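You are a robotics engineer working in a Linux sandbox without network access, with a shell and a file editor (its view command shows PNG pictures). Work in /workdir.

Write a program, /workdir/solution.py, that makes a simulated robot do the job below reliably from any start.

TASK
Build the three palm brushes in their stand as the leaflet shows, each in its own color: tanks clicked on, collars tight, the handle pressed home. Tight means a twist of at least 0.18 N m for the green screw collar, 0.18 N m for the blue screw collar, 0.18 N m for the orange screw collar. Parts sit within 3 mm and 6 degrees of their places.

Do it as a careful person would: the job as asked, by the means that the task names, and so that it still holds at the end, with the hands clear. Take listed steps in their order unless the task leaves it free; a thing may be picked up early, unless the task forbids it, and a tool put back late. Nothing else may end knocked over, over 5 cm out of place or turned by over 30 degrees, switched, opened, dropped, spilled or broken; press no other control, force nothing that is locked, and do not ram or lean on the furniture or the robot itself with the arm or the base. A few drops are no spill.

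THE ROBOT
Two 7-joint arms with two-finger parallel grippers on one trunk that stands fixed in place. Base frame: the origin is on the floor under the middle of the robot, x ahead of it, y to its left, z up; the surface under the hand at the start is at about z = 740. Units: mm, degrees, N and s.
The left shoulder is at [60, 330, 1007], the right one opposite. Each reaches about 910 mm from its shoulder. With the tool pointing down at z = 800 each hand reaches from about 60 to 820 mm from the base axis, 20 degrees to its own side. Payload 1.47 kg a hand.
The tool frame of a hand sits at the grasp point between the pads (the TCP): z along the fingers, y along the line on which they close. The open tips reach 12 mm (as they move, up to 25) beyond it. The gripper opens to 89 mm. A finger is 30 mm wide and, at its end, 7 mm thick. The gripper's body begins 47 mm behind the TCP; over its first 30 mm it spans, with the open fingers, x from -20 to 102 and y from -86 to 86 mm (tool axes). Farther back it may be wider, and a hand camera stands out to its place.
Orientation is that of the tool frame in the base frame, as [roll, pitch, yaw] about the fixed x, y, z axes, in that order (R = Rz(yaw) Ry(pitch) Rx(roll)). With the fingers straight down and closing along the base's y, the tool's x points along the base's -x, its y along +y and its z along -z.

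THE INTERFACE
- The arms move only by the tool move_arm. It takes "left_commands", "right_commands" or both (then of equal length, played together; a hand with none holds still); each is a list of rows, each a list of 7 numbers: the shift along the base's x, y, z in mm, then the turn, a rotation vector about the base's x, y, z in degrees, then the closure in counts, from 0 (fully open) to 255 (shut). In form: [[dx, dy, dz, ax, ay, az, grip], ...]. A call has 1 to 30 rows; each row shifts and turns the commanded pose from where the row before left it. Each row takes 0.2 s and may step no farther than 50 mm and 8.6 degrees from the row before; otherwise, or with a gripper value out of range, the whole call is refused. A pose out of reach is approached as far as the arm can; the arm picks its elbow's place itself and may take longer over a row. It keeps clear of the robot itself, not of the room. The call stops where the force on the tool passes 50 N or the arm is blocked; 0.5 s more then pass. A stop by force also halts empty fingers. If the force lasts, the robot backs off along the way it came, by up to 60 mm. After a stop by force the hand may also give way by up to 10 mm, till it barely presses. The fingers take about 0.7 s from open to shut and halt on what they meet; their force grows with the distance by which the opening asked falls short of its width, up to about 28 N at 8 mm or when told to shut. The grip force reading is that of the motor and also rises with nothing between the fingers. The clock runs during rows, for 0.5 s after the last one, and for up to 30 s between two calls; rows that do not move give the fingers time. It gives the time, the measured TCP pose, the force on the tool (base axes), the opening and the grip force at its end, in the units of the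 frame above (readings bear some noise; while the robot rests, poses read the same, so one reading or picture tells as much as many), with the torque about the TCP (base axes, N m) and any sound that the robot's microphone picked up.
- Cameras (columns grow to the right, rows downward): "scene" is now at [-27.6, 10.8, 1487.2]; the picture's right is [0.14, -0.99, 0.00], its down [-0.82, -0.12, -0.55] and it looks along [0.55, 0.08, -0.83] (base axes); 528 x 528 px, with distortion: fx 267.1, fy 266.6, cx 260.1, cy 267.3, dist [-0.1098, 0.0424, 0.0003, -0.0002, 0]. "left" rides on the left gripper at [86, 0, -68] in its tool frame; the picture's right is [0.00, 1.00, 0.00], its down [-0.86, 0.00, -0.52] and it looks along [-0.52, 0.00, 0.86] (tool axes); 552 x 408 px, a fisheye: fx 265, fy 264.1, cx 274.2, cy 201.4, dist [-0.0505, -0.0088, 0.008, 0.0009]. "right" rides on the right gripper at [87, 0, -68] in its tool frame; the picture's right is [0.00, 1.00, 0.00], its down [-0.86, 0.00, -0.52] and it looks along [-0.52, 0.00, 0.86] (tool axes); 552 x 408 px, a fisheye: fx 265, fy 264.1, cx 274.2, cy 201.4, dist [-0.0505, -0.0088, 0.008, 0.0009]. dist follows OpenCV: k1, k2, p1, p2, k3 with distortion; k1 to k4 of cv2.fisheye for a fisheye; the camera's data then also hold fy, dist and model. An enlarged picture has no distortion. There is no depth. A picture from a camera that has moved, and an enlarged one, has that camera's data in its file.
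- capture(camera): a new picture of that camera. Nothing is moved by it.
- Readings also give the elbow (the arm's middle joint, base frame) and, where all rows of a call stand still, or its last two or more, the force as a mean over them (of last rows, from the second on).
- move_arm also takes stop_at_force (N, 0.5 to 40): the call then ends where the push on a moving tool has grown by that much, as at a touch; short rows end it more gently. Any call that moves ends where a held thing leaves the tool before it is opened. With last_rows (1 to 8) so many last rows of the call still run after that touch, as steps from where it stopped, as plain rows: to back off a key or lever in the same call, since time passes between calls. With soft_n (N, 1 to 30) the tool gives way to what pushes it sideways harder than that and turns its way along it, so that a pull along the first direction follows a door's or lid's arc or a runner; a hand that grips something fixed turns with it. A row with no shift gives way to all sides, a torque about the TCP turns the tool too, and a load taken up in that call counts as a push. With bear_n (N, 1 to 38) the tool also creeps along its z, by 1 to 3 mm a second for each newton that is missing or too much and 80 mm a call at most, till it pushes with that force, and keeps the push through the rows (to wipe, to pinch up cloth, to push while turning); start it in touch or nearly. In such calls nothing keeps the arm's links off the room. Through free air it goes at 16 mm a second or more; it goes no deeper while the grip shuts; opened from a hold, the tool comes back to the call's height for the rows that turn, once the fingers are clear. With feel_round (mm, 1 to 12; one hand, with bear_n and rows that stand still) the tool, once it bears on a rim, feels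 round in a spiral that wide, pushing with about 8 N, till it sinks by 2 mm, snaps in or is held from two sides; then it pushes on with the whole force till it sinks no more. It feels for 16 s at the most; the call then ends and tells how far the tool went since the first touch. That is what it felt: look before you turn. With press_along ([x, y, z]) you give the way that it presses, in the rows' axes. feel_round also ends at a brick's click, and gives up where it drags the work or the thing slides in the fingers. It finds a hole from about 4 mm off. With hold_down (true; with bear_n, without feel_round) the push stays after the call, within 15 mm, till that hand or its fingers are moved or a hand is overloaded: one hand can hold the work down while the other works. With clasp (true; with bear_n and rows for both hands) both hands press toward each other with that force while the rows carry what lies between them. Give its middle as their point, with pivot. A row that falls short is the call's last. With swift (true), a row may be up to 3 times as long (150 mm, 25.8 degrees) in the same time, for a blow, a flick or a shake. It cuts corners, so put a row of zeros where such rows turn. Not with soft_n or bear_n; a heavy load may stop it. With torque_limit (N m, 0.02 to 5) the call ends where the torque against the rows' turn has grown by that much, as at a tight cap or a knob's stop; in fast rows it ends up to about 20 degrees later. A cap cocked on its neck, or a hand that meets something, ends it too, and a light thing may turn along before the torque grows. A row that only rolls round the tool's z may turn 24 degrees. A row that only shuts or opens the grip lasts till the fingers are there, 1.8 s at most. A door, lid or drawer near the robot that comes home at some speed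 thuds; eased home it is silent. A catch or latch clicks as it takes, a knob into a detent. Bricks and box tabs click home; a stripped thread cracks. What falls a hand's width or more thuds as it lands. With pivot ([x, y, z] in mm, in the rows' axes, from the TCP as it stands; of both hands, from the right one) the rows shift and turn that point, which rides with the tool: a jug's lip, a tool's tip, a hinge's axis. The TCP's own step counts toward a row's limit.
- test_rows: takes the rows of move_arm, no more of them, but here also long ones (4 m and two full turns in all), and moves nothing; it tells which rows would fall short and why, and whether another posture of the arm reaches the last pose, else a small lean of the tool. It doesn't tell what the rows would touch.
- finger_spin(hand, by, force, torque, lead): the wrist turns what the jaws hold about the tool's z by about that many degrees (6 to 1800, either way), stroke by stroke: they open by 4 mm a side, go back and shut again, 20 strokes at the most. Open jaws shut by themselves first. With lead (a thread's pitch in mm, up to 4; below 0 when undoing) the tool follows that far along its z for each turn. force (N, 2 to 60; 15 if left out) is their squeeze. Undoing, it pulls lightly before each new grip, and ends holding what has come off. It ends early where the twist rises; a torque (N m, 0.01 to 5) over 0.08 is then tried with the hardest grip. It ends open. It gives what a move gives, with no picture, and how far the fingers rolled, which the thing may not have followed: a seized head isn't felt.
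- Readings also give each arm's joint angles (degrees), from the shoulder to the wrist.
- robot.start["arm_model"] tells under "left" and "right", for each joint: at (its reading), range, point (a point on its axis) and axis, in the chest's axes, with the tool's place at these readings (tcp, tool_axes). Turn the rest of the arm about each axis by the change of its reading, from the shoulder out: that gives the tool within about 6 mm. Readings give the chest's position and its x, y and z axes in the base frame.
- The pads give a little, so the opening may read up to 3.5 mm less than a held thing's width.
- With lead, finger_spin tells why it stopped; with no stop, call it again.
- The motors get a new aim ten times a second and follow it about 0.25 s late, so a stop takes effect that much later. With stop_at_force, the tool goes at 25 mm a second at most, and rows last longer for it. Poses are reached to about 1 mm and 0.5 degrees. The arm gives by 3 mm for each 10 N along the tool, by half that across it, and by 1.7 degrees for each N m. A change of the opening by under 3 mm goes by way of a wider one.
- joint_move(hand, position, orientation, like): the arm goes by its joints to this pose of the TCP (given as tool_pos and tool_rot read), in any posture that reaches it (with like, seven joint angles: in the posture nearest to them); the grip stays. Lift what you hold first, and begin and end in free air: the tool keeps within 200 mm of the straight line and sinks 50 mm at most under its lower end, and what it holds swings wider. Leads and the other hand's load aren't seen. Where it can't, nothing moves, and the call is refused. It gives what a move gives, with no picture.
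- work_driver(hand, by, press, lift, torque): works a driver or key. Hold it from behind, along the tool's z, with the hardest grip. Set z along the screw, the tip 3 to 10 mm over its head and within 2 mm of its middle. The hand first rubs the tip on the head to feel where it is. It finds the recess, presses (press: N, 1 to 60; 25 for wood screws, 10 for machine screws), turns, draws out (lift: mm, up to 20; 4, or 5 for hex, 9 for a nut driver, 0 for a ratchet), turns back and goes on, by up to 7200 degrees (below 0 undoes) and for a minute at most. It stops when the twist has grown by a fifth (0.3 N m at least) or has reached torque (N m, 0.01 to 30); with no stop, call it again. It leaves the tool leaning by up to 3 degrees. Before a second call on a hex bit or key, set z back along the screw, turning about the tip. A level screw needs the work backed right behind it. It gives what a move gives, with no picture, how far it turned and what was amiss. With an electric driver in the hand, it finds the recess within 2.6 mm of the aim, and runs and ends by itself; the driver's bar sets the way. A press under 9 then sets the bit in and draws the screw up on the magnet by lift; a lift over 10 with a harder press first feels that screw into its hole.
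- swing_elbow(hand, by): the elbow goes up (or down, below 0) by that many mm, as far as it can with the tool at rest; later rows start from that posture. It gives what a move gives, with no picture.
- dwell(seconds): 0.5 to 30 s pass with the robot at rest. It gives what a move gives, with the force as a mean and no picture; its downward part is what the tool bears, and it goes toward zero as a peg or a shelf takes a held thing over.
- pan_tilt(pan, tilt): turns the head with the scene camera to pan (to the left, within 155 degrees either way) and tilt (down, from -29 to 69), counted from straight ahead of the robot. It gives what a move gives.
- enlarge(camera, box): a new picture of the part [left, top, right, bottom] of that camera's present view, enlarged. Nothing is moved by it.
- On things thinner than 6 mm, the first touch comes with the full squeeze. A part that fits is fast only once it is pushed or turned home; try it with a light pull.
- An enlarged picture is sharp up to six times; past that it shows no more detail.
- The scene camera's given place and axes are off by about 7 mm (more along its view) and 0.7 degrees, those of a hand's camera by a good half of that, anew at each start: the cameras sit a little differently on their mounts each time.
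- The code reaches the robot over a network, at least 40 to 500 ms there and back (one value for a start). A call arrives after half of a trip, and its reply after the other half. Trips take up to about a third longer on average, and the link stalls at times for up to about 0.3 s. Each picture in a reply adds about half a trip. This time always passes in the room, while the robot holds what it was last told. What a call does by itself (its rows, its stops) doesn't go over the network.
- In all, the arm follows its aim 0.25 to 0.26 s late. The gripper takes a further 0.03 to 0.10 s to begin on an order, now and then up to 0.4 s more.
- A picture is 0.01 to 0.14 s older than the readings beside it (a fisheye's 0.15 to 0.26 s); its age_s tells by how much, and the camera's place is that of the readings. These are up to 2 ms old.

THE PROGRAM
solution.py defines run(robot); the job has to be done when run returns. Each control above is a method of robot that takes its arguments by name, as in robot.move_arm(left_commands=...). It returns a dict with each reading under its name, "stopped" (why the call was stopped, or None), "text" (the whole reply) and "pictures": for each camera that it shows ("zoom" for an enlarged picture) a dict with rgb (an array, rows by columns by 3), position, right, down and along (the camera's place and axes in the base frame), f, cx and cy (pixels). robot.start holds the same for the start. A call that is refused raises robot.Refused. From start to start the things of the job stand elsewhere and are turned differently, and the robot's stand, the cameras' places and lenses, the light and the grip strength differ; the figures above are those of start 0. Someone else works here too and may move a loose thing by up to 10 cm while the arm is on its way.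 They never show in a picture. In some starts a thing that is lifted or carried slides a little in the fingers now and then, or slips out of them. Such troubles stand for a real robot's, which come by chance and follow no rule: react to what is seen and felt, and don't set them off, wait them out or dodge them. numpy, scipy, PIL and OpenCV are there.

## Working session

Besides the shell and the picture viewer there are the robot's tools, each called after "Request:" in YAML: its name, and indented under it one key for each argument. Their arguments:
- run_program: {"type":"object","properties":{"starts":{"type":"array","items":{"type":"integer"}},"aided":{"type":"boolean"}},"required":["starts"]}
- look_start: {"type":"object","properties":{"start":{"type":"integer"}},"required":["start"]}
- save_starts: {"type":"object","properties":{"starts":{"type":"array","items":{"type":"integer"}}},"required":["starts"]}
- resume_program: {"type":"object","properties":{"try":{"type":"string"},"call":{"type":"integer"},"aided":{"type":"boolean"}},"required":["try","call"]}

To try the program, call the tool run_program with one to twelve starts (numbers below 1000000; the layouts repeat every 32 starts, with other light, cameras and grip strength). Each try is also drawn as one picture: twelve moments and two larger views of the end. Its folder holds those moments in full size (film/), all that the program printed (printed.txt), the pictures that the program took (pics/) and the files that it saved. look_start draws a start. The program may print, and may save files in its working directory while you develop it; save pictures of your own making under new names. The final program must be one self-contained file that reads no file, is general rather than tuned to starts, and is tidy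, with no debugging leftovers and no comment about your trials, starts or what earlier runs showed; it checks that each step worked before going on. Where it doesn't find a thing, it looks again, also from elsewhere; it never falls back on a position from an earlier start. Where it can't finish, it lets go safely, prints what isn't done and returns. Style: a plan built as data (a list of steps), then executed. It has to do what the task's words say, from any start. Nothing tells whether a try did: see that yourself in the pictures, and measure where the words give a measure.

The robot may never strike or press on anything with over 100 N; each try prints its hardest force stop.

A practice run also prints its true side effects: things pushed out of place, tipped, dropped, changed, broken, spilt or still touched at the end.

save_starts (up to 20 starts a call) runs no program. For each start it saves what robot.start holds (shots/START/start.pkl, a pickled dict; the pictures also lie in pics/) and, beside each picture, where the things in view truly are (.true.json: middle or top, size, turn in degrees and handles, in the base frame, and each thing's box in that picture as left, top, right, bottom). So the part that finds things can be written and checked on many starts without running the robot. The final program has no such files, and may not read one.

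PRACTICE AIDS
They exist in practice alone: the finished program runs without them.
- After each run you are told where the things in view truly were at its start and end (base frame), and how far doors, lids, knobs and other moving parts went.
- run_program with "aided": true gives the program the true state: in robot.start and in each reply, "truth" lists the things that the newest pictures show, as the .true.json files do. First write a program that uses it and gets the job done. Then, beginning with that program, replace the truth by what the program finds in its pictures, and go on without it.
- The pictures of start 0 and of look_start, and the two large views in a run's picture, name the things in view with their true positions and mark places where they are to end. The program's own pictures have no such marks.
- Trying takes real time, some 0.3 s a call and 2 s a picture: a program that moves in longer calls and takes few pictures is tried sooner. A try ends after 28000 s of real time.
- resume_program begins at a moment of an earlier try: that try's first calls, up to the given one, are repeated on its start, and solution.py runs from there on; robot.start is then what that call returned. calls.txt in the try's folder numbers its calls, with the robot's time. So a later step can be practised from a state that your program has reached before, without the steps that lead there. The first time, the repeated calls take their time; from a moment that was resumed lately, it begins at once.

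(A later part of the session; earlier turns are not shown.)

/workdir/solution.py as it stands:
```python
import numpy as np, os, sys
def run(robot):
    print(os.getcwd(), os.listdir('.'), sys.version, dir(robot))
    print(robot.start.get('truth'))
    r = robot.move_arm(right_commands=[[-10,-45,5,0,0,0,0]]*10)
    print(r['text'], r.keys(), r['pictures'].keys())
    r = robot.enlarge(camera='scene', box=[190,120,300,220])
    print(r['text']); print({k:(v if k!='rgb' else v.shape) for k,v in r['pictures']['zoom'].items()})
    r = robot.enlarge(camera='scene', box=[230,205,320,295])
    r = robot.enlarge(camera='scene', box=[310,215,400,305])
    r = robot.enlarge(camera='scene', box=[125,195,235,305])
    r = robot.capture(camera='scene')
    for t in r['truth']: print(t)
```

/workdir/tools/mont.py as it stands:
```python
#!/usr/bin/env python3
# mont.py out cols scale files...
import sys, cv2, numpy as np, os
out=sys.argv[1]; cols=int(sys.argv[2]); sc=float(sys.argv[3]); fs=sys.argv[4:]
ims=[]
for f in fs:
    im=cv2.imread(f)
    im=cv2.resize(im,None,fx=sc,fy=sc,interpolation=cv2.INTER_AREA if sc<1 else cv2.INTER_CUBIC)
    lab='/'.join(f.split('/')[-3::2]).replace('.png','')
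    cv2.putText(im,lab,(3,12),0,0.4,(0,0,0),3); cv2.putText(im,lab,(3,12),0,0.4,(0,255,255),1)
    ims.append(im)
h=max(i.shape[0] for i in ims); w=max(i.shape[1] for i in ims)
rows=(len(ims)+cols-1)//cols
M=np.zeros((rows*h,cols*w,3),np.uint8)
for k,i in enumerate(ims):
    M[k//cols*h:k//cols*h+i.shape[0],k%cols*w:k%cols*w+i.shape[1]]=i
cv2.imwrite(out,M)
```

View /workdir/tmp/m.png

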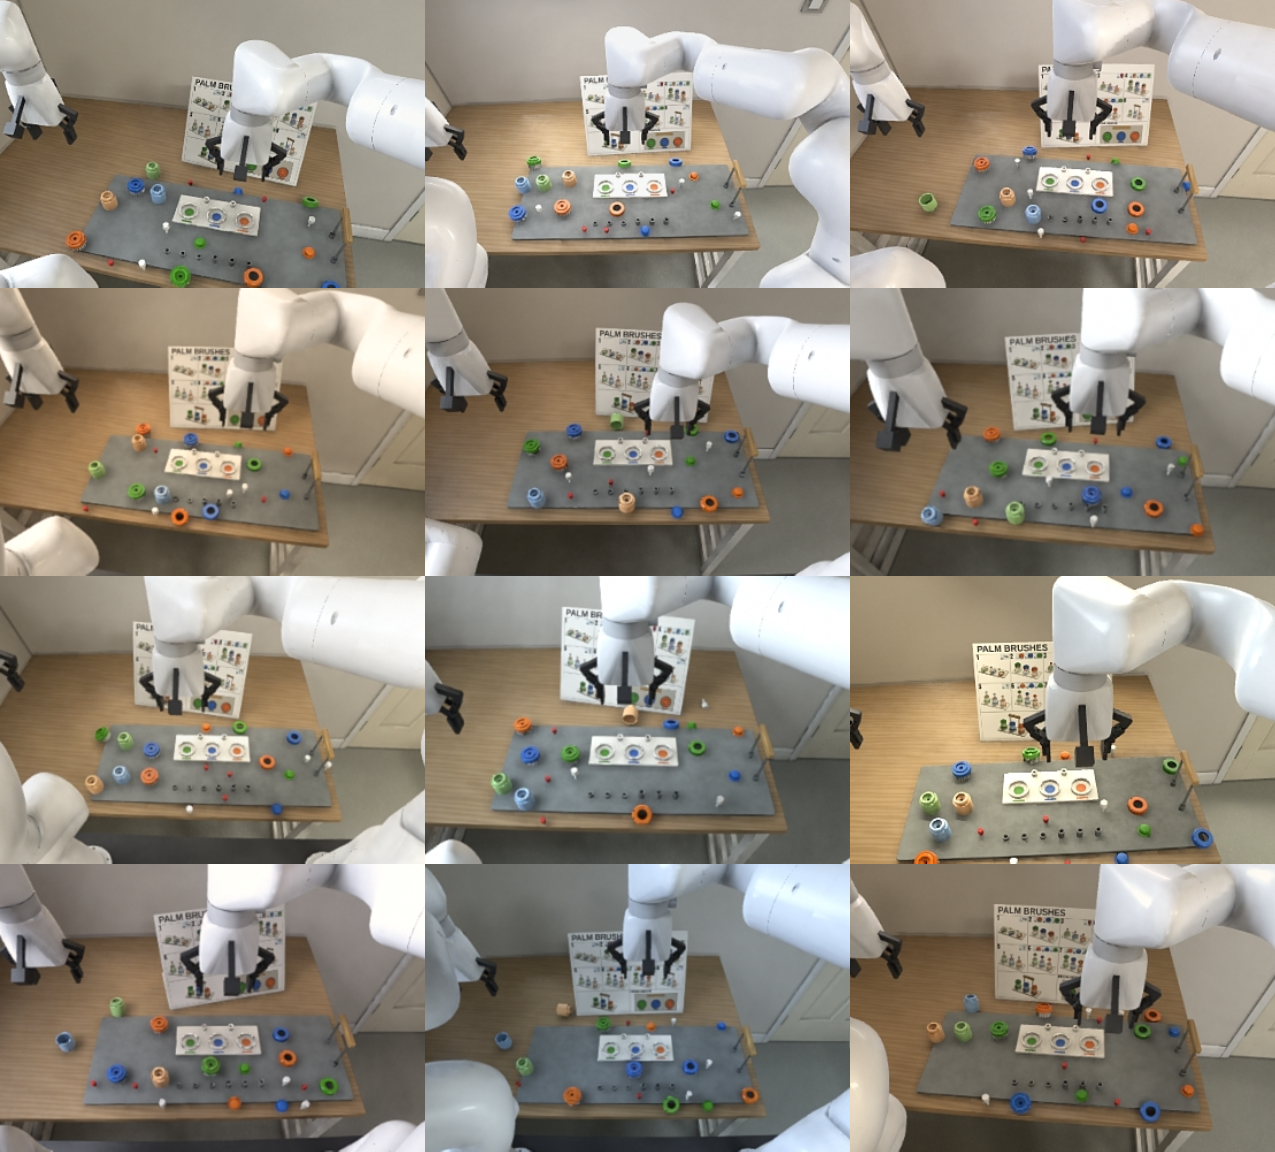

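```bash
cd /workdir; mkdir -p dev; cat > dev/base0.py <<'EOF'
import numpy as np, time, pickle, json
from scipy.spatial.transform import Rotation as Rot
def rz(a): return Rot.from_euler('z',a,degrees=True).as_matrix()
def ry(a): return Rot.from_euler('y',a,degrees=True).as_matrix()
def rx(a): return Rot.from_euler('x',a,degrees=True).as_matrix()
def down(yaw,lean=0):
    "yaw: heading of tool x (camera side). lean>0: fingers point toward camera side (camera goes up)"
    return rz(yaw)@rx(180)@ry(lean)
class B:
    def __init__(s,robot):
        s.r=robot; s.last=robot.start; s.grip={h:(0 if robot.start[h+'_gripper_width']>85 else 255) for h in('left','right')}; s.log=[]
    def pose(s,h):
        return np.array(s.last[h+'_tool_pos']), Rot.from_euler('xyz',s.last[h+'_tool_rot'],degrees=True).as_matrix()
    def call(s,name,**k):
        t=time.time(); r=getattr(s.r,name)(**k)
        if 'left_tool_pos' in r: s.last=r
        s.log.append(dict(n=s.r._n,name=name,args=k,dt=time.time()-t,r={a:b for a,b in r.items() if a!='pictures'},left=s.pose('left'),right=s.pose('right')))
        pickle.dump(s.log,open('log.pkl','wb'))
        return r
    def rows(s,h,rows,**k):
        for i in range(0,len(rows),30):
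            r=s.call('move_arm',**{h+'_commands':[[float(x) for x in q] for q in rows[i:i+30]]},**k)
            if r['stopped']: print('STOP',r['stopped']); break
        return r
    def go(s,h,p=None,R=None,step=40,turn=8,settle=0,**k):
        p0,R0=s.pose(h)
        d=np.zeros(3) if p is None else np.array(p)-p0
        w=np.zeros(3) if R is None else Rot.from_matrix(R@R0.T).as_rotvec(degrees=True)
        n=int(max(1,np.ceil(np.linalg.norm(d)/step),np.ceil(np.linalg.norm(w)/turn)))
        return s.rows(h,[[*(d/n),*(w/n),s.grip[h]]]*n+[[0]*6+[s.grip[h]]]*settle,**k)
    def by(s,h,d,w=(0,0,0),step=40,turn=8,settle=0,**k):
        d=np.array(d,float); w=np.array(w,float)
        n=int(max(1,np.ceil(np.linalg.norm(d)/step),np.ceil(np.linalg.norm(w)/turn)))
        return s.rows(h,[[*(d/n),*(w/n),s.grip[h]]]*n+[[0]*6+[s.grip[h]]]*settle,**k)
    def jaw(s,h,g):
        s.grip[h]=g; return s.rows(h,[[0]*6+[g]])
    def show(s,h,tag=''):
        r=s.last
        extra=[l for l in r['text'].split('\n') if not l.startswith(('clock','left_','right_','chest','head pan','pictures'))]
        print(s.r._n,tag,r['clock'],r[h+'_tool_pos'],r[h+'_tool_rot'],'F',r[h+'_contact_force'],'T',r[h+'_ft_torque'],'w',r[h+'_gripper_width'],r[h+'_gripper_force'],extra)
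    def zoom(s,h,P,rad):
        p,R=s.pose(h)
        C=p+R@[86,0,-68]; A=R@np.array([[0,1,0],[-.856,0,-.517],[-.517,0,.856]]).T
        c=A.T@(np.array(P)-C); th=np.arctan2(np.hypot(*c[:2]),c[2]); d=s.r.start['pictures'][h] if h in s.r.start.get('pictures',{}) else dict(f=265,fy=264.1,cx=274.2,cy=201.4,dist=[-0.0505, -0.0088, 0.008, 0.0009])
        k=d['dist']; td=th*(1+k[0]*th**2+k[1]*th**4+k[2]*th**6+k[3]*th**8)
        u=c[:2]/max(np.hypot(*c[:2]),1e-9)*td*[d['f'],d['fy']]+[d['cx'],d['cy']]
        hh=max(34,rad/np.linalg.norm(c)*265); hw=hh*552/408
        box=[int(round(x)) for x in(u[0]-hw,u[1]-hh,u[0]+hw,u[1]+hh)]
        box=[max(0,box[0]),max(0,box[1]),min(552,box[2]),min(408,box[3])]
        return s.call('enlarge',camera=h,box=box)
EOF
cat dev/base0.py > solution.py; cat >> solution.py <<'EOF'
def run(robot):
    b=B(robot); h='right'
    for g in (50,100,150,200,230,255,0):
        b.jaw(h,g); b.show(h,f'grip{g}')
        if g in(255,): 
            b.call('capture',camera=h); r=b.zoom(h,b.pose(h)[0],25); print(r['text'],{k:(v if k!='rgb' else v.shape) for k,v in r['pictures']['zoom'].items()})
    for i in range(3):
        b.by(h,[0,0,0]); b.show(h,'zero')
    for i in range(3):
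        b.by(h,[0.3,0,0]); b.show(h,'.3')
    b.go(h,[600,0,950],down(180)); b.show(h,'go')
    b.call('dwell',seconds=1); b.show(h,'dwell')
    b.go(h,[600,0,950],down(180)); b.show(h,'go')
    print(b.call('test_rows',right_commands=[[0,0,0,0,0,90,0],[0,0,0,0,0,90,0]])['text'])
    r=b.call('test_rows',right_commands=[[0,0,0,0,0,-90,0],[0,0,0,0,0,-90,0]]); print(r)
    b.by(h,[-100,0,0],[0,0,-180]); b.show(h,'turn'); print(b.last['right_joint angles'])
    b.go(h,[600,40,900],down(0,75)); b.show(h,'go'); print(b.last['right_joint angles'])
    b.call('capture',camera=h)
    b.call('enlarge',camera=h,box=[80,20,470,310])
    b.go(h,[520,30,840],down(0,0)); b.show(h,'go'); print(b.last['right_joint angles'])
    b.call('capture',camera=h)
    print([(l['name'],round(l['dt'],2)) for l in b.log])
EOF
```

```text
(no output)
```

Request:
run_program:
  starts: [0]
  aided: true

```text
start 0: the program ran to its end; ended at 28 s after 26 calls; force stops 0; side effects: none; picture: runs/004_start0/film.png
truly, at the start (base frame, mm): green brush head middle [538.0, 224.0, 770.0], turned 96.0 degrees; soap valve middle [378.0, 51.0, 763.0], turned -29.0 degrees; soap plunger middle [434.0, -307.0, 772.0], turned 177.0 degrees; green push button middle [396.0, -193.0, 761.0], turned 85.0 degrees; blue brush head middle [603.0, 371.0, 770.0], turned 65.0 degrees; soap valve middle [664.0, 25.0, 763.0], turned 57.0 degrees; soap plunger middle [437.0, -243.0, 772.0], turned 21.0 degrees; blue push button middle [567.0, -236.0, 761.0], turned 171.0 degrees; orange brush head middle [428.0, 190.0, 770.0], turned 26.0 degrees; soap valve middle [417.0, -147.0, 763.0], turned -32.0 degrees; soap plunger middle [432.0, 3.0, 772.0], turned -56.0 degrees; orange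 push button middle [618.0, -347.0, 757.0], turned 52.0 degrees; green soap tank middle [387.0, 423.0, 776.0], turned 48.0 degrees; green screw collar middle [679.0, -128.0, 759.0], turned -55.0 degrees; blue soap tank middle [444.0, 498.0, 764.0], turned 130.0 degrees; blue screw collar middle [520.0, -150.0, 760.0], turned -90.0 degrees
truly, at the end (base frame, mm): green brush head middle [538.0, 224.0, 770.0], turned 96.0 degrees; soap valve middle [378.0, 51.0, 763.0], turned -29.0 degrees; soap plunger middle [434.0, -307.0, 772.0], turned 177.0 degrees; green push button middle [396.0, -193.0, 761.0], turned 85.0 degrees; blue brush head middle [603.0, 371.0, 770.0], turned 65.0 degrees; soap valve middle [664.0, 25.0, 763.0], turned 57.0 degrees; soap plunger middle [437.0, -243.0, 772.0], turned 21.0 degrees; blue push button middle [567.0, -236.0, 761.0], turned 171.0 degrees; orange brush head middle [428.0, 190.0, 770.0], turned 26.0 degrees; soap valve middle [417.0, -147.0, 763.0], turned -32.0 degrees; soap plunger middle [432.0, 3.0, 772.0], turned -56.0 degrees; orange push button middle [618.0, -347.0, 757.0], turned 52.0 degrees; green soap tank middle [387.0, 423.0, 776.0], turned 48.0 degrees; green screw collar middle [679.0, -128.0, 759.0], turned -55.0 degrees; blue soap tank middle [444.0, 498.0, 764.0], turned 130.0 degrees; blue screw collar middle [520.0, -150.0, 760.0], turned -90.0 degrees
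'name': 'blue push button', 'centre': [567.0, -236.0, 761.0], 'size': [35.0, 35.0, 18.0], 'yaw': 171.0, 'tilt': 0, 'foot_top_z': [752.0, 769.0]}, {'name': 'orange brush head', 'centre': [428.0, 190.0, 770.0], 'size': [53.0, 53.0, 36.0], 'yaw': 26.0, 'tilt': 0, 'foot_top_z': [752.0, 788.0]}, {'name': 'soap valve', 'centre': [417.0, -147.0, 763.0], 'size': [14.0, 14.0, 22.0], 'yaw': -32.0, 'tilt': 0, 'foot_top_z': [752.0, 774.0]}, {'name': 'soap plunger', 'centre': [432.0, 3.0, 772.0], 'size': [18.0, 18.0, 40.0], 'yaw': -56.0, 'tilt': 0, 'foot_top_z': [752.0, 792.0]}, {'name': 'orange push button', 'centre': [618.0, -347.0, 757.0], 'size': [35.0, 35.0, 18.0], 'yaw': 52.0, 'tilt': 36, 'foot_top_z': [736.0, 779.0]}, {'name': 'green soap tank', 'centre': [387.0, 423.0, 776.0], 'size': [46.0, 46.0, 48.0], 'yaw': 48.0, 'tilt': 0, 'foot_top_z': [752.0, 800.0]}, {'name': 'green screw collar', 'centre': [679.0, -128.0, 759.0], 'size': [50.0, 50.0, 16.0], 'yaw': -55.0, 'tilt': 29, 'foot_top_z': [735.0, 783.0]}, {'name': 'blue soap tank', 'centre': [444.0, 498.0, 764.0], 'size': [46.0, 46.0, 48.0], 'yaw': 130.0, 'tilt': 90, 'foot_top_z': [731.0, 796.0]}, {'name': 'blue screw collar', 'centre': [520.0, -150.0, 760.0], 'size': [50.0, 50.0, 16.0], 'yaw': -90.0, 'tilt': 0, 'foot_top_z': [752.0, 768.0]}], 'pictures': {}}
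22 turn 22.1 [501.6, -0.6, 949.1] [-179.9, -0.2, -0.1] F [0.2, 0.2, -0.9] T [-0.01, 0.01, -0.05] w 88.7 0.1 ["right joints allow a turn about the tool's z of: [140.0, -220.0]"]
[36.3, 16.1, 0.6, 99.6, -0.2, 64.1, 37.0]
23 go 24.7 [599.6, 41.2, 900.9] [-179.6, -74.8, -0.4] F [-0.5, -0.5, 0.1] T [0.01, 0.01, 0.01] w 88.7 0.0 ["right joints allow a turn about the tool's z of: [30.0, -360.0]"]
[66.3, 29.4, -23.3, 112.9, -113.2, 43.0, 148.9]
26 go 27.6 [520.0, 30.8, 839.6] [179.9, 0.1, 0.3] F [-0.8, -0.9, -0.1] T [-0.02, -0.01, -0.03] w 88.7 0.0 ["right joints allow a turn about the tool's z of: [170.0, -240.0]"]
[28.2, 30.3, 11.7, 97.9, -7.4, 52.6, 42.6]
[('move_arm', 0.69), ('move_arm', 0.67), ('move_arm', 1.22), ('move_arm', 1.24), ('move_arm', 1.17), ('move_arm', 1.24), ('capture', 1.38), ('enlarge', 1.05), ('move_arm', 1.02), ('move_arm', 0.71), ('move_arm', 0.62), ('move_arm', 0.68), ('move_arm', 0.69), ('move_arm', 0.45), ('move_arm', 1.21), ('move_arm', 2.09), ('dwell', 1.67), ('move_arm', 1.15), ('test_rows', 0.66), ('test_rows', 0.12), ('move_arm', 3.64), ('move_arm', 2.88), ('capture', 1.08), ('enlarge', 1.02), ('move_arm', 3.03), ('capture', 2.07)]
```

```bash
cd /workdir; cut -c1-420 runs/004_start0/printed.txt | sed 's/\["right joints allow.*//' | head -40; ls runs/004_start0/pics; tools/mont.py tmp/m.png 3 1 runs/004_start0/pics/0{07,08,24,25,27}*.png
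```

```text
2 grip50 1.0 [518.6, -9.2, 989.3] [-180.0, 0.0, -180.0] F [0.3, -0.5, 0.0] T [0.0, 0.0, 0.0] w 72.0 0.2 
3 grip100 1.9 [518.6, -9.2, 989.3] [-180.0, 0.0, -180.0] F [0.3, -0.2, 0.5] T [-0.03, 0.01, 0.01] w 54.0 0.1 
4 grip150 2.9 [518.6, -9.2, 989.3] [-180.0, 0.0, -180.0] F [0.5, -0.7, -0.9] T [0.01, 0.0, 0.0] w 37.0 0.1 
5 grip200 3.8 [518.6, -9.2, 989.3] [-180.0, 0.0, -180.0] F [-0.1, -0.2, 0.4] T [-0.04, -0.04, 0.0] w 18.5 0.1 
6 grip230 4.8 [518.6, -9.2, 989.3] [-180.0, 0.0, -180.0] F [0.5, -0.5, -0.3] T [-0.02, 0.0, 0.01] w 7.9 0.1 
7 grip255 5.8 [518.6, -9.2, 989.3] [-180.0, 0.0, -180.0] F [-0.4, -0.5, 0.3] T [-0.01, 0.0, -0.02] w 0.0 22.9 
2.76 times; it has an f, cx and cy of its own {'position': array([ 431.7,   -9.2, 1056.7]), 'right': array([8.e-04, 1.e+00, 1.e-03]), 'down': array([ 0.856 , -0.0013,  0.517 ]), 'along': array([ 5.17e-01,  5.00e-04, -8.56e-01]), 'f': 732.4, 'cx': 276.6, 'cy': -32.2, 'age_s': 0.206, 'rgb': (552, 552, 3)}
10 grip0 7.3 [518.6, -9.2, 989.3] [-180.0, 0.0, -180.0] F [-0.5, 0.1, 0.0] T [-0.03, -0.01, -0.04] w 88.7 0.0 
11 zero 8.1 [518.6, -9.2, 989.3] [-180.0, 0.0, -180.0] F [0.0, 0.0, -0.1] T [0.01, 0.01, -0.01] w 88.7 0.1 
12 zero 8.8 [518.6, -9.2, 989.3] [-180.0, 0.0, -180.0] F [-0.5, 0.3, 1.2] T [-0.01, 0.02, -0.01] w 88.7 0.1 
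13 zero 9.6 [518.6, -9.2, 989.3] [-180.0, 0.0, -180.0] F [-0.5, -0.4, 0.9] T [-0.01, 0.0, 0.02] w 88.7 0.1 
14 .3 10.4 [518.6, -9.2, 989.3] [-180.0, 0.0, -180.0] F [0.2, -0.2, 0.0] T [0.02, -0.01, -0.04] w 88.7 0.0 
15 .3 11.1 [519.4, -9.3, 989.3] [-180.0, 0.0, -180.0] F [0.3, 0.7, 0.3] T [-0.01, 0.0, -0.01] w 88.7 0.0 
16 .3 11.9 [519.6, -9.2, 988.2] [-180.0, 0.0, -180.0] F [0.6, -0.4, 0.5] T [-0.01, -0.06, 0.04] w 88.7 0.0 
17 go 13.8 [598.8, 0.1, 951.5] [-180.0, 0.0, -180.0] F [0.8, -0.2, 0.1] T [-0.02, 0.02, 0.0] w 88.7 0.1 
18 dwell 15.3 [598.8, -0.0, 951.5] [-180.0, 0.0, -180.0] F [0.2, 0.6, -0.3] T [0.0, -0.02, -0.01] w 88.7 0.1 []
19 go 16.9 [599.9, 0.3, 949.5] [-180.0, 0.0, -180.0] F [-0.2, -0.5, -0.7] T [0.0, 0.0, -0.01] w 88.7 0.1 
right hand would fall short: row 1, 2 (row 1: joint 7 at its end (1 is at the shoulder); short by 1.0 mm and 33.0 degrees; another posture of the arm reaches the last pose)
{'stopped': None, 'text': 'every row is in reach', 'every row is in reach': '', 'truth': [{'name': 'green brush head', 'centre': [538.0, 224.0, 770.0], 'size': [53.0, 53.0, 36.0], 'yaw': 96.0, 'tilt': 0, 'foot_top_z': [752.0, 788.0]}, {'name': 'soap valve', 'centre': [378.0, 51.0, 763.0], 'size': [14.0, 14.0, 22.0], 'yaw': -29.0, 'tilt': 0, 'foot_top_z': [752.0, 774.0]}, {'name': 'soap plunger', 'centre': [434.0, -30
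22 turn 22.1 [501.6, -0.6, 949.1] [-179.9, -0.2, -0.1] F [0.2, 0.2, -0.9] T [-0.01, 0.01, -0.05] w 88.7 0.1 
[36.3, 16.1, 0.6, 99.6, -0.2, 64.1, 37.0]
23 go 24.7 [599.6, 41.2, 900.9] [-179.6, -74.8, -0.4] F [-0.5, -0.5, 0.1] T [0.01, 0.01, 0.01] w 88.7 0.0 
[66.3, 29.4, -23.3, 112.9, -113.2, 43.0, 148.9]
26 go 27.6 [520.0, 30.8, 839.6] [179.9, 0.1, 0.3] F [-0.8, -0.9, -0.1] T [-0.02, -0.01, -0.03] w 88.7 0.0 
[28.2, 30.3, 11.7, 97.9, -7.4, 52.6, 42.6]
[('move_arm', 0.69), ('move_arm', 0.67), ('move_arm', 1.22), ('move_arm', 1.24), ('move_arm', 1.17), ('move_arm', 1.24), ('capture', 1.38), ('enlarge', 1.05), ('move_arm', 1.02), ('move_arm', 0.71), ('move_arm', 0.62), ('move_arm', 0.68), ('move_arm', 0.69), ('move_arm', 0.45), ('move_arm', 1.21), ('move_arm', 2.09), ('dwell', 1.67), ('move_arm', 1.15), ('test_rows', 0.66), ('test_rows', 0.12), ('move_arm', 3.64), ('
000_left.json
000_left.png
000_right.json
000_right.png
000_scene.json
000_scene.png
008_right.json
008_right.png
009_zoom.json
009_zoom.png
027_right.json
027_right.png
028_zoom.json
028_zoom.png
031_right.json
031_right.png[ WARN:0@0.013] global loadsave.cpp:275 findDecoder imread_('runs/004_start0/pics/007*.png'): can't open/read file: check file path/integrity
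Traceback (most recent call last):
  File "/workdir/tools/mont.py", line 8, in <module>
    im=cv2.resize(im,None,fx=sc,fy=sc,interpolation=cv2.INTER_AREA if sc<1 else cv2.INTER_CUBIC)
cv2.error: OpenCV(4.12.0) /io/opencv/modules/imgproc/src/resize.cpp:4208: error: (-215:Assertion failed) !ssize.empty() in function 'resize'
```

```bash
cd /workdir; tools/mont.py tmp/m.png 3 1 runs/004_start0/pics/0{08,09,27,28,31}*.png; python3 -c "
import pickle
L=pickle.load(open('runs/004_start0/log.pkl','rb'))
for l in L:
    if l['name']=='enlarge': print(l['args'],l['r']['text'])
"; cat runs/004_start0/pics/028_zoom.json
```

```text
{'camera': 'right', 'box': [192, 235, 356, 356]} 2.76 times; it has an f, cx and cy of its own
{'camera': 'right', 'box': [80, 20, 470, 310]} 0.79 times; it has an f, cx and cy of its own
{"position": [556.4, 41.2, 1001.8], "right": [-0.0015, -1.0, -0.0005], "down": [-0.7237, 0.0015, -0.6901], "along": [0.6901, -0.0007, -0.7237], "f": 208.7, "cx": 273.7, "cy": 343.6, "age_s": 0.236}
```

View /workdir/tmp/m.png

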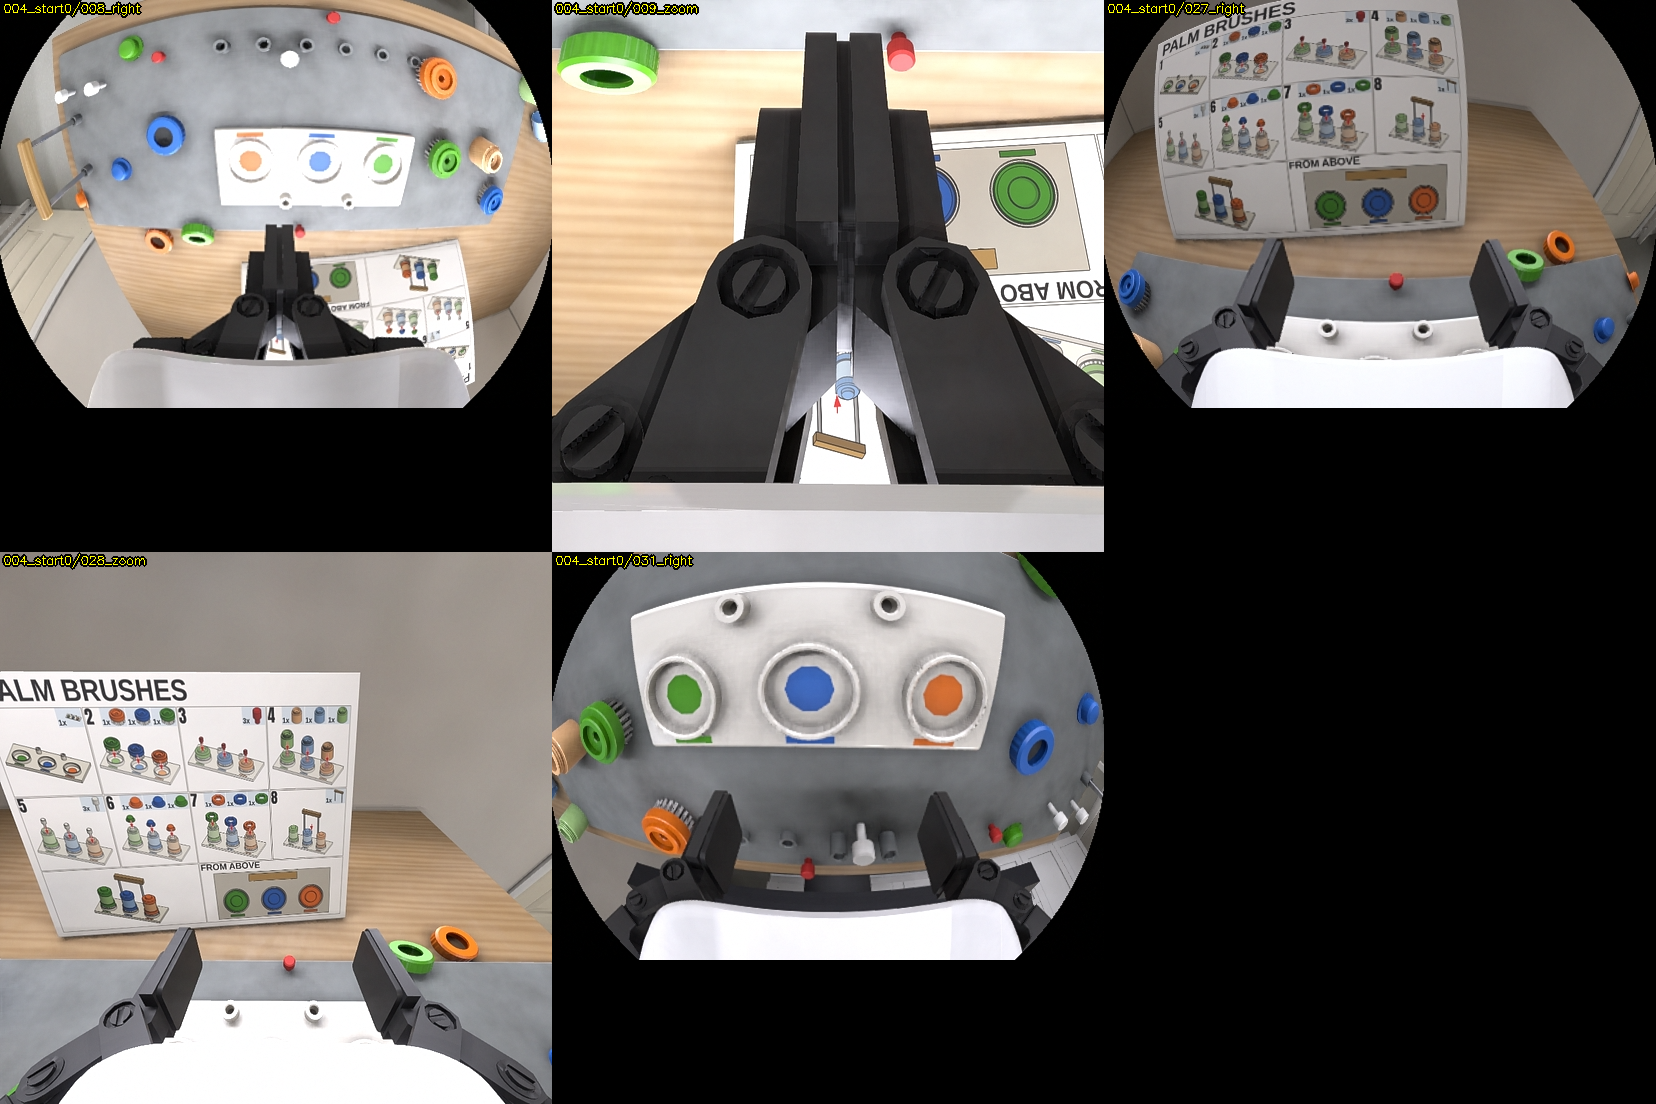

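```bash
cd /workdir; python3 -c "
import pickle
L=pickle.load(open('runs/004_start0/log.pkl','rb'))
for l in L:
    if l['name'] in('enlarge','capture'): print(l['n'],len(l['r']['truth']),sorted(set(t['name'] for t in l['r']['truth'])) if l['n']==31 else '', list(l['r'].keys()))
"
sed -i "s/'head pan','pictures')/'head pan','pictures','left joints','right joints')/" dev/base0.py
cat >> dev/base0.py <<'EOF'
import builtins
def print(*a,**k):
    with open('out.txt','a') as f: builtins.print(*a,**k,file=f)
EOF
cat dev/base0.py > solution.py; cat >> solution.py <<'EOF'
def run(robot):
    b=B(robot); h='right'
    b.by(h,[0,0,0],[0,0,-170])
    def look(h,P,yaw,lean,dist,rad,cap=False,off=0):
        R=down(yaw,lean); a=np.radians(31+off)
        C=np.array(P)-dist*(R@[-np.sin(a),0,np.cos(a)])
        b.go(h,C-R@[86,0,-68],R); b.show(h)
        if cap: b.call('capture',camera=h)
        b.zoom(h,P,rad)
    S=[558,35,758]
    for yaw,lean,d in[(0,0,200),(90,0,200),(60,25,260),(0,25,200),(-90,0,200),(-150,10,220),(-60,-10,250)]:
        look(h,S,yaw,lean,d,100,True)
    look(h,S,0,0,150,30)
    look(h,[603,-5,770],0,0,150,15)
    for P,rad in [([417,-147,763],14),([396,-193,761],18),([437,-243,772],20),([520,-150,760],25)]:
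        b.by(h,[0,0,30]); look(h,P,0,0,160,rad); 
    b.go(h,[450,-150,950],down(-60,0))
    look(h,[520,-340,820],90,0,280,80,True,off=-5)
    b.go(h,[400,-200,1000],down(0,0))
    h='left'
    b.by(h,[0,0,0],[0,0,170]); b.show(h);print(b.last['left_joint angles'])
    for P,rad in [([538,224,770],28),([387,423,776],30),([444,498,764],30)]:
        b.by(h,[0,0,30]); look(h,P,0,0,170,rad)
    b.go(h,[500,200,900])
    for yaw,lean,d in[(0,0,200),(90,0,200),(60,25,260),(0,25,200),(-90,0,200),(-60,-10,250)]:
        look(h,S,yaw,lean,d,100,True)
EOF
```

```text
8 16  ['stopped', 'text', 'taken', 'truth']
9 16  ['stopped', 'text', '2.76 times; it has an f, cx and cy of its own', 'truth']
24 16  ['stopped', 'text', 'taken', 'truth']
25 16  ['stopped', 'text', '0.79 times; it has an f, cx and cy of its own', 'truth']
27 16  ['stopped', 'text', 'taken', 'truth']
```

Request:
run_program:
  starts: [0]

```text
start 0: the program crashed; ended at 60 s after 57 calls; force stops 0; side effects: none; picture: runs/005_start0/film.png
truly, at the start (base frame, mm): green brush head middle [538.0, 224.0, 770.0], turned 96.0 degrees; soap valve middle [378.0, 51.0, 763.0], turned -29.0 degrees; soap plunger middle [434.0, -307.0, 772.0], turned 177.0 degrees; green push button middle [396.0, -193.0, 761.0], turned 85.0 degrees; blue brush head middle [603.0, 371.0, 770.0], turned 65.0 degrees; soap valve middle [664.0, 25.0, 763.0], turned 57.0 degrees; soap plunger middle [437.0, -243.0, 772.0], turned 21.0 degrees; blue push button middle [567.0, -236.0, 761.0], turned 171.0 degrees; orange brush head middle [428.0, 190.0, 770.0], turned 26.0 degrees; soap valve middle [417.0, -147.0, 763.0], turned -32.0 degrees; soap plunger middle [432.0, 3.0, 772.0], turned -56.0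 degrees; orange push button middle [618.0, -347.0, 757.0], turned 52.0 degrees; green soap tank middle [387.0, 423.0, 776.0], turned 48.0 degrees; green screw collar middle [679.0, -128.0, 759.0], turned -55.0 degrees; blue soap tank middle [444.0, 498.0, 764.0], turned 130.0 degrees; blue screw collar middle [520.0, -150.0, 760.0], turned -90.0 degrees
truly, at the end (base frame, mm): green brush head middle [538.0, 224.0, 770.0], turned 96.0 degrees; soap valve middle [378.0, 51.0, 763.0], turned -29.0 degrees; soap plunger middle [434.0, -307.0, 772.0], turned 177.0 degrees; green push button middle [396.0, -193.0, 761.0], turned 85.0 degrees; blue brush head middle [603.0, 371.0, 770.0], turned 65.0 degrees; soap valve middle [664.0, 25.0, 763.0], turned 57.0 degrees; soap plunger middle [437.0, -243.0, 772.0], turned 21.0 degrees; blue push button middle [567.0, -236.0, 761.0], turned 171.0 degrees; orange brush head middle [428.0, 190.0, 770.0], turned 26.0 degrees; soap valve middle [417.0, -147.0, 763.0], turned -32.0 degrees; soap plunger middle [432.0, 3.0, 772.0], turned -56.0 degrees; orange push button middle [618.0, -347.0, 757.0], turned 52.0 degrees; green soap tank middle [387.0, 423.0, 776.0], turned 48.0 degrees; green screw collar middle [679.0, -128.0, 759.0], turned -55.0 degrees; blue soap tank middle [444.0, 498.0, 764.0], turned 130.0 degrees; blue screw collar middle [520.0, -150.0, 760.0], turned -90.0 degrees
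Traceback (most recent call last):
  File "solution.py", line 79, in run
    look(h,S,yaw,lean,d,100,True)
    ~~~~^^^^^^^^^^^^^^^^^^^^^^^^^
  File "solution.py", line 62, in look
    b.zoom(h,P,rad)
    ~~~~~~^^^^^^^^^
  File "solution.py", line 50, in zoom
    return s.call('enlarge',camera=h,box=box)
           ~~~~~~^^^^^^^^^^^^^^^^^^^^^^^^^^^^
  File "solution.py", line 15, in call
    t=time.time(); r=getattr(s.r,name)(**k)
                     ~~~~~~~~~~~~~~~~~^^^^^
Refused: -20 is not a number from 0 to 408
```

```bash
cd /workdir; cut -c1-300 runs/005_start0/out.txt | sed 's/ F .* w / /'; tools/mont.py tmp/m.png 4 0.7 $(ls runs/005_start0/pics/*zoom.png | sed -n '1p;3p;8,17p')
```

```text
3  7.1 [576.4, 35.8, 862.5] [179.8, 0.1, -0.1] 88.5 0.1 []
6  10.2 [557.2, 49.9, 861.1] [180.0, -0.2, 90.3] 88.5 0.0 []
9  12.0 [547.0, 15.1, 917.3] [-179.9, -24.9, 59.7] 88.5 0.1 []
12  14.5 [530.2, 36.5, 860.5] [-179.8, -25.3, 0.1] 88.5 0.0 []
15  18.4 [557.7, 19.3, 861.8] [179.7, 0.4, -89.8] 88.5 0.0 []
18  20.9 [551.7, 32.1, 880.4] [180.0, -10.0, -150.1] 88.5 0.0 []
21  24.2 [591.7, -23.3, 895.3] [-179.8, 10.2, -59.9] 88.5 0.0 []
24  26.6 [550.0, 34.9, 817.8] [179.8, -0.1, -0.1] 88.5 0.0 []
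26  27.6 [593.3, -4.5, 831.4] [179.9, 0.0, -0.2] 88.5 0.1 []
29  31.7 [413.6, -146.6, 835.0] [-179.6, -0.1, 0.2] 88.5 0.0 []
32  33.5 [392.2, -191.6, 831.6] [179.8, 0.0, -0.1] 88.5 0.1 []
35  35.5 [436.1, -242.7, 839.9] [179.8, 0.2, -0.1] 88.5 0.0 []
38  38.5 [516.2, -150.0, 828.8] [-179.7, 0.1, 0.0] 88.5 0.1 []
41  45.9 [518.9, -302.4, 1005.3] [179.9, 0.4, 90.1] 88.5 0.1 []
45  52.6 [458.0, 447.9, 1039.5] [179.9, -0.1, -104.5] 88.8 0.0 ['left hand out of reach, approached as far as the arm can: row 11 (row 11: joint 7 at its end (1 is at the shoulder); short by 0.0 mm and 8.0 degrees)']
[-159.2, -105.4, 26.2, 108.4, 86.9, 154.9, 175.5]
47  54.8 [458.5, 448.5, 1069.0] [179.9, -0.1, -104.5] 88.8 0.0 ['left hand out of reach, approached as far as the arm can: row 1 (row 1: joint 7 at its end (1 is at the shoulder); short by 24.0 mm and 7.0 degrees)']
50  56.5 [458.2, 448.6, 1098.3] [-180.0, 0.1, -104.1] 88.8 0.1 ['left hand out of reach, approached as far as the arm can: row 1 (row 1: joint 7 at its end (1 is at the shoulder); short by 16.0 mm and 7.0 degrees)']
53  58.1 [457.7, 448.8, 1099.6] [-180.0, 0.0, -104.1] 88.8 0.1 ['left hand out of reach, approached as far as the arm can: row 1 (row 1: joint 7 at its end (1 is at the shoulder); short by 19.0 mm and 7.0 degrees)']
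56  59.7 [457.7, 448.8, 1099.6] [-180.0, 0.0, -104.1] 88.8 0.0 ['left hand out of reach, approached as far as the arm can: row 1 (row 1: joint 7 at its end (1 is at the shoulder); short by 35.0 mm and 7.0 degrees)']
```

View /workdir/tmp/m.png

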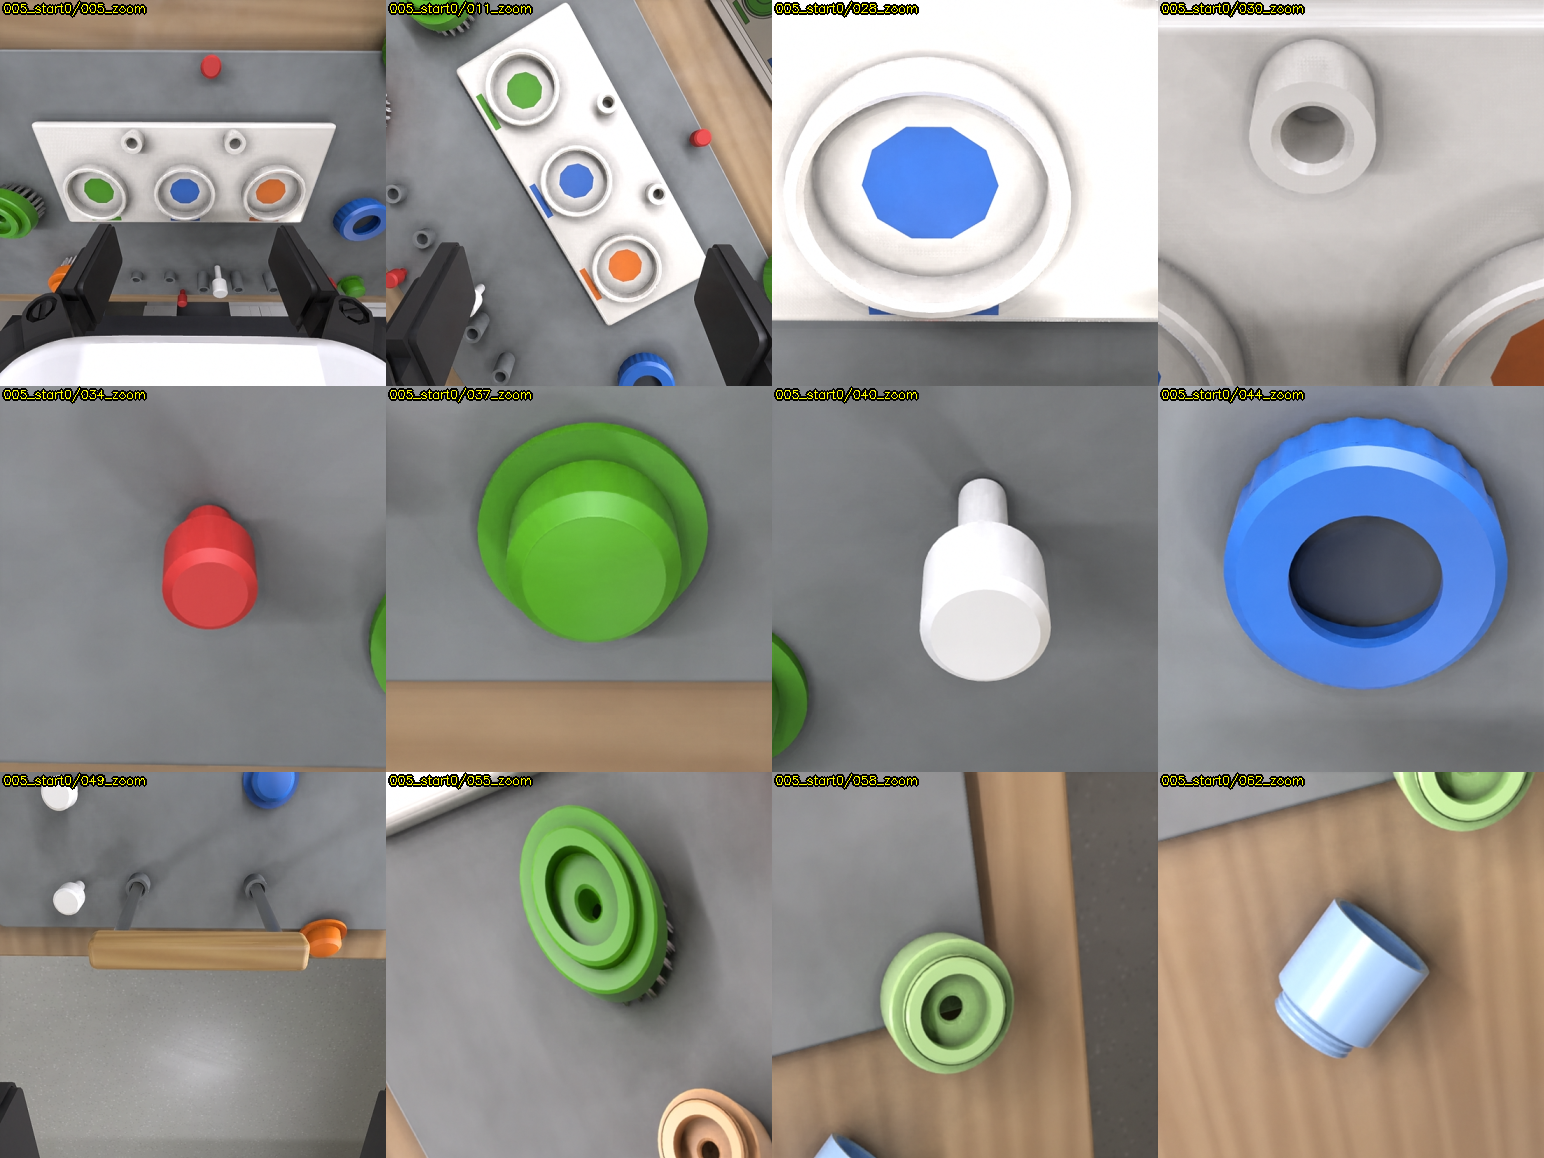

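```bash
cd /workdir; cat > dev/cam0.py <<'EOF'
import numpy as np, cv2, json, pickle, glob
from scipy.spatial.transform import Rotation as Rot
def load(run):
    L=pickle.load(open(run+'/log.pkl','rb')); out=[]
    fs=sorted(f for f in glob.glob(run+'/pics/*.png') if '/000_' not in f)
    ls=[l for l in L if l['name'] in('capture','enlarge')]
    for l,f in zip(ls,fs):
        d=json.load(open(f[:-4]+'.json')); d['rgb']=cv2.imread(f)[...,::-1]; d['file']=f; d['hand']=l['args']['camera']
        if d['hand']!='scene': d['tool']=l[d['hand']]
        d['A']=np.array([d['right'],d['down'],d['along']]).T; d['C']=np.array(d['position']); d['box']=l['args'].get('box')
        out.append(d)
    return out
def rays(d,uv):
    uv=np.array(uv,float).reshape(-1,2); x=(uv-[d['cx'],d['cy']])/[d['f'],d.get('fy',d['f'])]
    if d.get('model')=='fisheye':
        td=np.linalg.norm(x,axis=1); th=td.copy(); k=d['dist']
        for i in range(12): th=td/(1+k[0]*th**2+k[1]*th**4+k[2]*th**6+k[3]*th**8)
        return np.c_[x/td[:,None]*np.sin(th)[:,None],np.cos(th)]
    v=np.c_[x,np.ones(len(x))]; return v/np.linalg.norm(v,axis=1)[:,None]
EOF
cat > dev/cal0.py <<'EOF'
import sys; sys.path.insert(0,'dev')
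from cam0 import *
from scipy.optimize import least_squares
np.set_printoptions(precision=2,suppress=True,linewidth=150)
V=load('runs/005_start0')
for d in V[:6]:
    p,R=d['tool']; print(R.T@(d['C']-p),Rot.from_matrix(R.T@d['A']).as_euler('zyx',degrees=True),d['box'],d['f'],d['cx'],d['cy'])
guess={'g':[546,112,758],'b':[546,33,758],'o':[546,-46,758]}
hue={'g':50,'b':110,'o':11}
obs=[]
for i,d in enumerate(V[:15]):
    hsv=cv2.cvtColor(np.ascontiguousarray(d['rgb']),cv2.COLOR_RGB2HSV).astype(int)
    rgb=cv2.resize(d['rgb'].astype(np.float32),None,fx=4,fy=4,interpolation=cv2.INTER_LINEAR); ch=rgb.max(2)-rgb.min(2)
    for c in 'gbo':
        m=((abs(hsv[...,0]-hue[c])<12)&(hsv[...,1]>110)).astype(np.uint8)
        n,lab,st,ce=cv2.connectedComponentsWithStats(m)
        for j in range(1,n):
            r=rays(d,ce[j])[0]@d['A'].T; P=d['C']+r*(758-d['C'][2])/r[2]
            if np.linalg.norm(P-guess[c])<20 and st[j,4]>100:
                mm=cv2.resize((lab==j).astype(np.uint8),None,fx=4,fy=4,interpolation=0)
                m2=((ch>np.median(ch[mm>0])/2)&(cv2.dilate(mm,np.ones((13,13)))>0)).astype(np.uint8)
                ct=max(cv2.findContours(m2,0,1)[0],key=len)[:,0]
                obs.append((i,c,rays(d,(ct+.5)/4-.5)))
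def cen(Q):
    x,y=Q[:,0]-Q[0,0],Q[:,1]-Q[0,1]; cr=x*np.roll(y,-1)-y*np.roll(x,-1); A=cr.sum()/2
    return np.array([((x+np.roll(x,-1))*cr).sum()/6/A+Q[0,0],((y+np.roll(y,-1))*cr).sum()/6/A+Q[0,1],np.sqrt(abs(A)/2.9389)])
def res(x,O):
    out=[]
    for i,c,r in O:
        d=V[i]; C=d['C']+d['A']@x[:3]; A=d['A']@Rot.from_rotvec(x[3:6],degrees=True).as_matrix()
        w=r@A.T; Q=C+w*((x[12]-C[2])/w[:,2])[:,None]; k='gbo'.index(c)
        out.append(cen(Q)-[x[6+2*k],x[7+2*k],x[13]])
    return np.ravel(out)
for name,O in [('fish',[o for o in obs if 'model' in V[o[0]]]),('zoom',[o for o in obs if 'model' not in V[o[0]]])]:
    s=least_squares(res,[0]*6+[546,112,546,33,546,-46,758,14],args=(O,),loss='soft_l1',f_scale=.3)
    print(name,s.x, 'rms',np.sqrt((s.fun**2).mean()),'sd',np.sqrt(np.diag(np.linalg.inv(s.jac.T@s.jac)))*.1); print(s.fun.reshape(-1,3).T)
np.save('tmp/cal_right0.npy',s.x)
EOF
python3 dev/cal0.py
```

```text
[ 86.38  -0.02 -67.45] [ 90.03 -31.09   0.08] None 265.0 274.2 201.4
[ 86.38  -0.02 -67.35] [ 90.03 -31.09   0.07] [97, 70, 453, 333] 289.5 273.9 275.7
[ 86.74   0.05 -67.4 ] [ 90.14 -31.11   0.05] None 265.0 274.2 201.4
[ 86.94  -0.05 -67.5 ] [ 90.17 -31.1    0.07] [95, 66, 456, 332] 280.4 272.6 280.7
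[ 87.12  -0.01 -67.6 ] [ 90.06 -31.12   0.01] None 265.0 274.2 201.4
[ 87.54   0.06 -67.85] [ 90.02 -31.09  -0.02] [135, 97, 413, 302] 433.8 276.4 280.3
fish [ -4.44   2.87   3.21  -0.25   0.71  -2.23 554.92 129.23 557.51  45.19 560.22 -38.66 759.13  14.13] rms 4.9345392557934815 sd [0.35 0.29 1.96 0.07 0.09 0.28 0.47 0.85 0.08 0.11 0.4  0.67 0.25 0.13]
[[ -0.09   0.16   0.47   0.01   0.37   0.48 -33.42  -0.02  -0.03  -0.04  -0.08  -0.11  -0.12   0.1   -0.02  -0.28]
 [ -0.32   0.25  -0.95  -0.42   0.54   0.42   0.86  -0.24   0.33   0.68   0.07  -0.04  -0.26   0.13  -0.33  -0.57]
 [ -0.05   0.09   0.04   0.14   0.09   0.29  -6.86  -0.2    0.06   0.22  -0.06  -0.1    0.08  -0.42  -0.11   0.17]]
zoom [ -3.06   1.74   3.45  -0.52   0.25  -0.27 557.76 128.43 558.11  44.83 557.81 -38.43 760.18  14.22] rms 4.916478279830626 sd [0.28 0.24 1.58 0.06 0.08 0.25 0.4  0.73 0.09 0.09 0.33 0.56 0.24 0.11]
[[  0.05   0.08  -0.07   0.87   0.26   0.42 -33.22  -0.08  -0.52  -0.19   0.26   0.02   0.08  -0.25  -0.1    0.01]
 [  0.01   0.15  -0.13  -0.34   0.26   0.26   1.78  -0.09   0.12   0.3   -0.09  -0.35   0.09  -0.19  -0.56  -0.07]
 [ -0.13   0.08  -0.01   0.26  -0.05   0.12  -7.14  -0.18  -0.11   0.07   0.05   0.07  -0.28   0.05   0.24   0.15]]
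```

```bash
cd /workdir; python3 - <<'EOF'
s=open('dev/base0.py').read()
s=s.replace("hh=max(34,rad/np.linalg.norm(c)*265); hw=hh*552/408","hh=max(44,np.arctan(rad/np.linalg.norm(c))*265); hw=hh")
s=s.replace("import builtins","""    def look(b,h,P,yaw,lean,dist,rad,cap=False,off=0):
        R=down(yaw,lean); a=np.radians(31+off)
        C=np.array(P)-dist*(R@[-np.sin(a),0,np.cos(a)])
        b.go(h,C-R@[86,0,-68],R,settle=3); b.show(h)
        if cap: b.call('capture',camera=h)
        return b.zoom(h,P,rad)
import builtins""")
open('dev/base0.py','w').write(s)
EOF
cat dev/base0.py > solution.py; cat >> solution.py <<'EOF'
def run(robot):
    b=B(robot); h='right'
    b.by(h,[0,0,0],[0,0,-170])
    S=[558,45,758]
    views=[(0,0,200),(90,0,230),(60,25,280),(0,35,220),(-90,0,230),(-120,20,240),(-60,-10,250)]
    for yaw,lean,d in views:
        b.look(h,S,yaw,lean,d,110,True,off=-8); b.by(h,[0,0,0]); b.show(h,'after')
    b.go(h,[400,-250,1000],down(0,0))
    h='left'
    b.by(h,[0,0,0],[0,0,-170]); b.show(h);print(b.last['left_joint angles'])
    for P,rad in [([538,224,770],35),([387,423,776],40),([444,498,764],40)]:
        b.by(h,[0,0,30]); b.look(h,P,0,0,170,rad)
    b.go(h,[500,200,900])
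    for yaw,lean,d in views:
        b.look(h,S,yaw,lean,d,110,True,off=-8); b.by(h,[0,0,0]); b.show(h,'after'); print(b.last['left_joint angles'])
EOF
```

```text
(no output)
```

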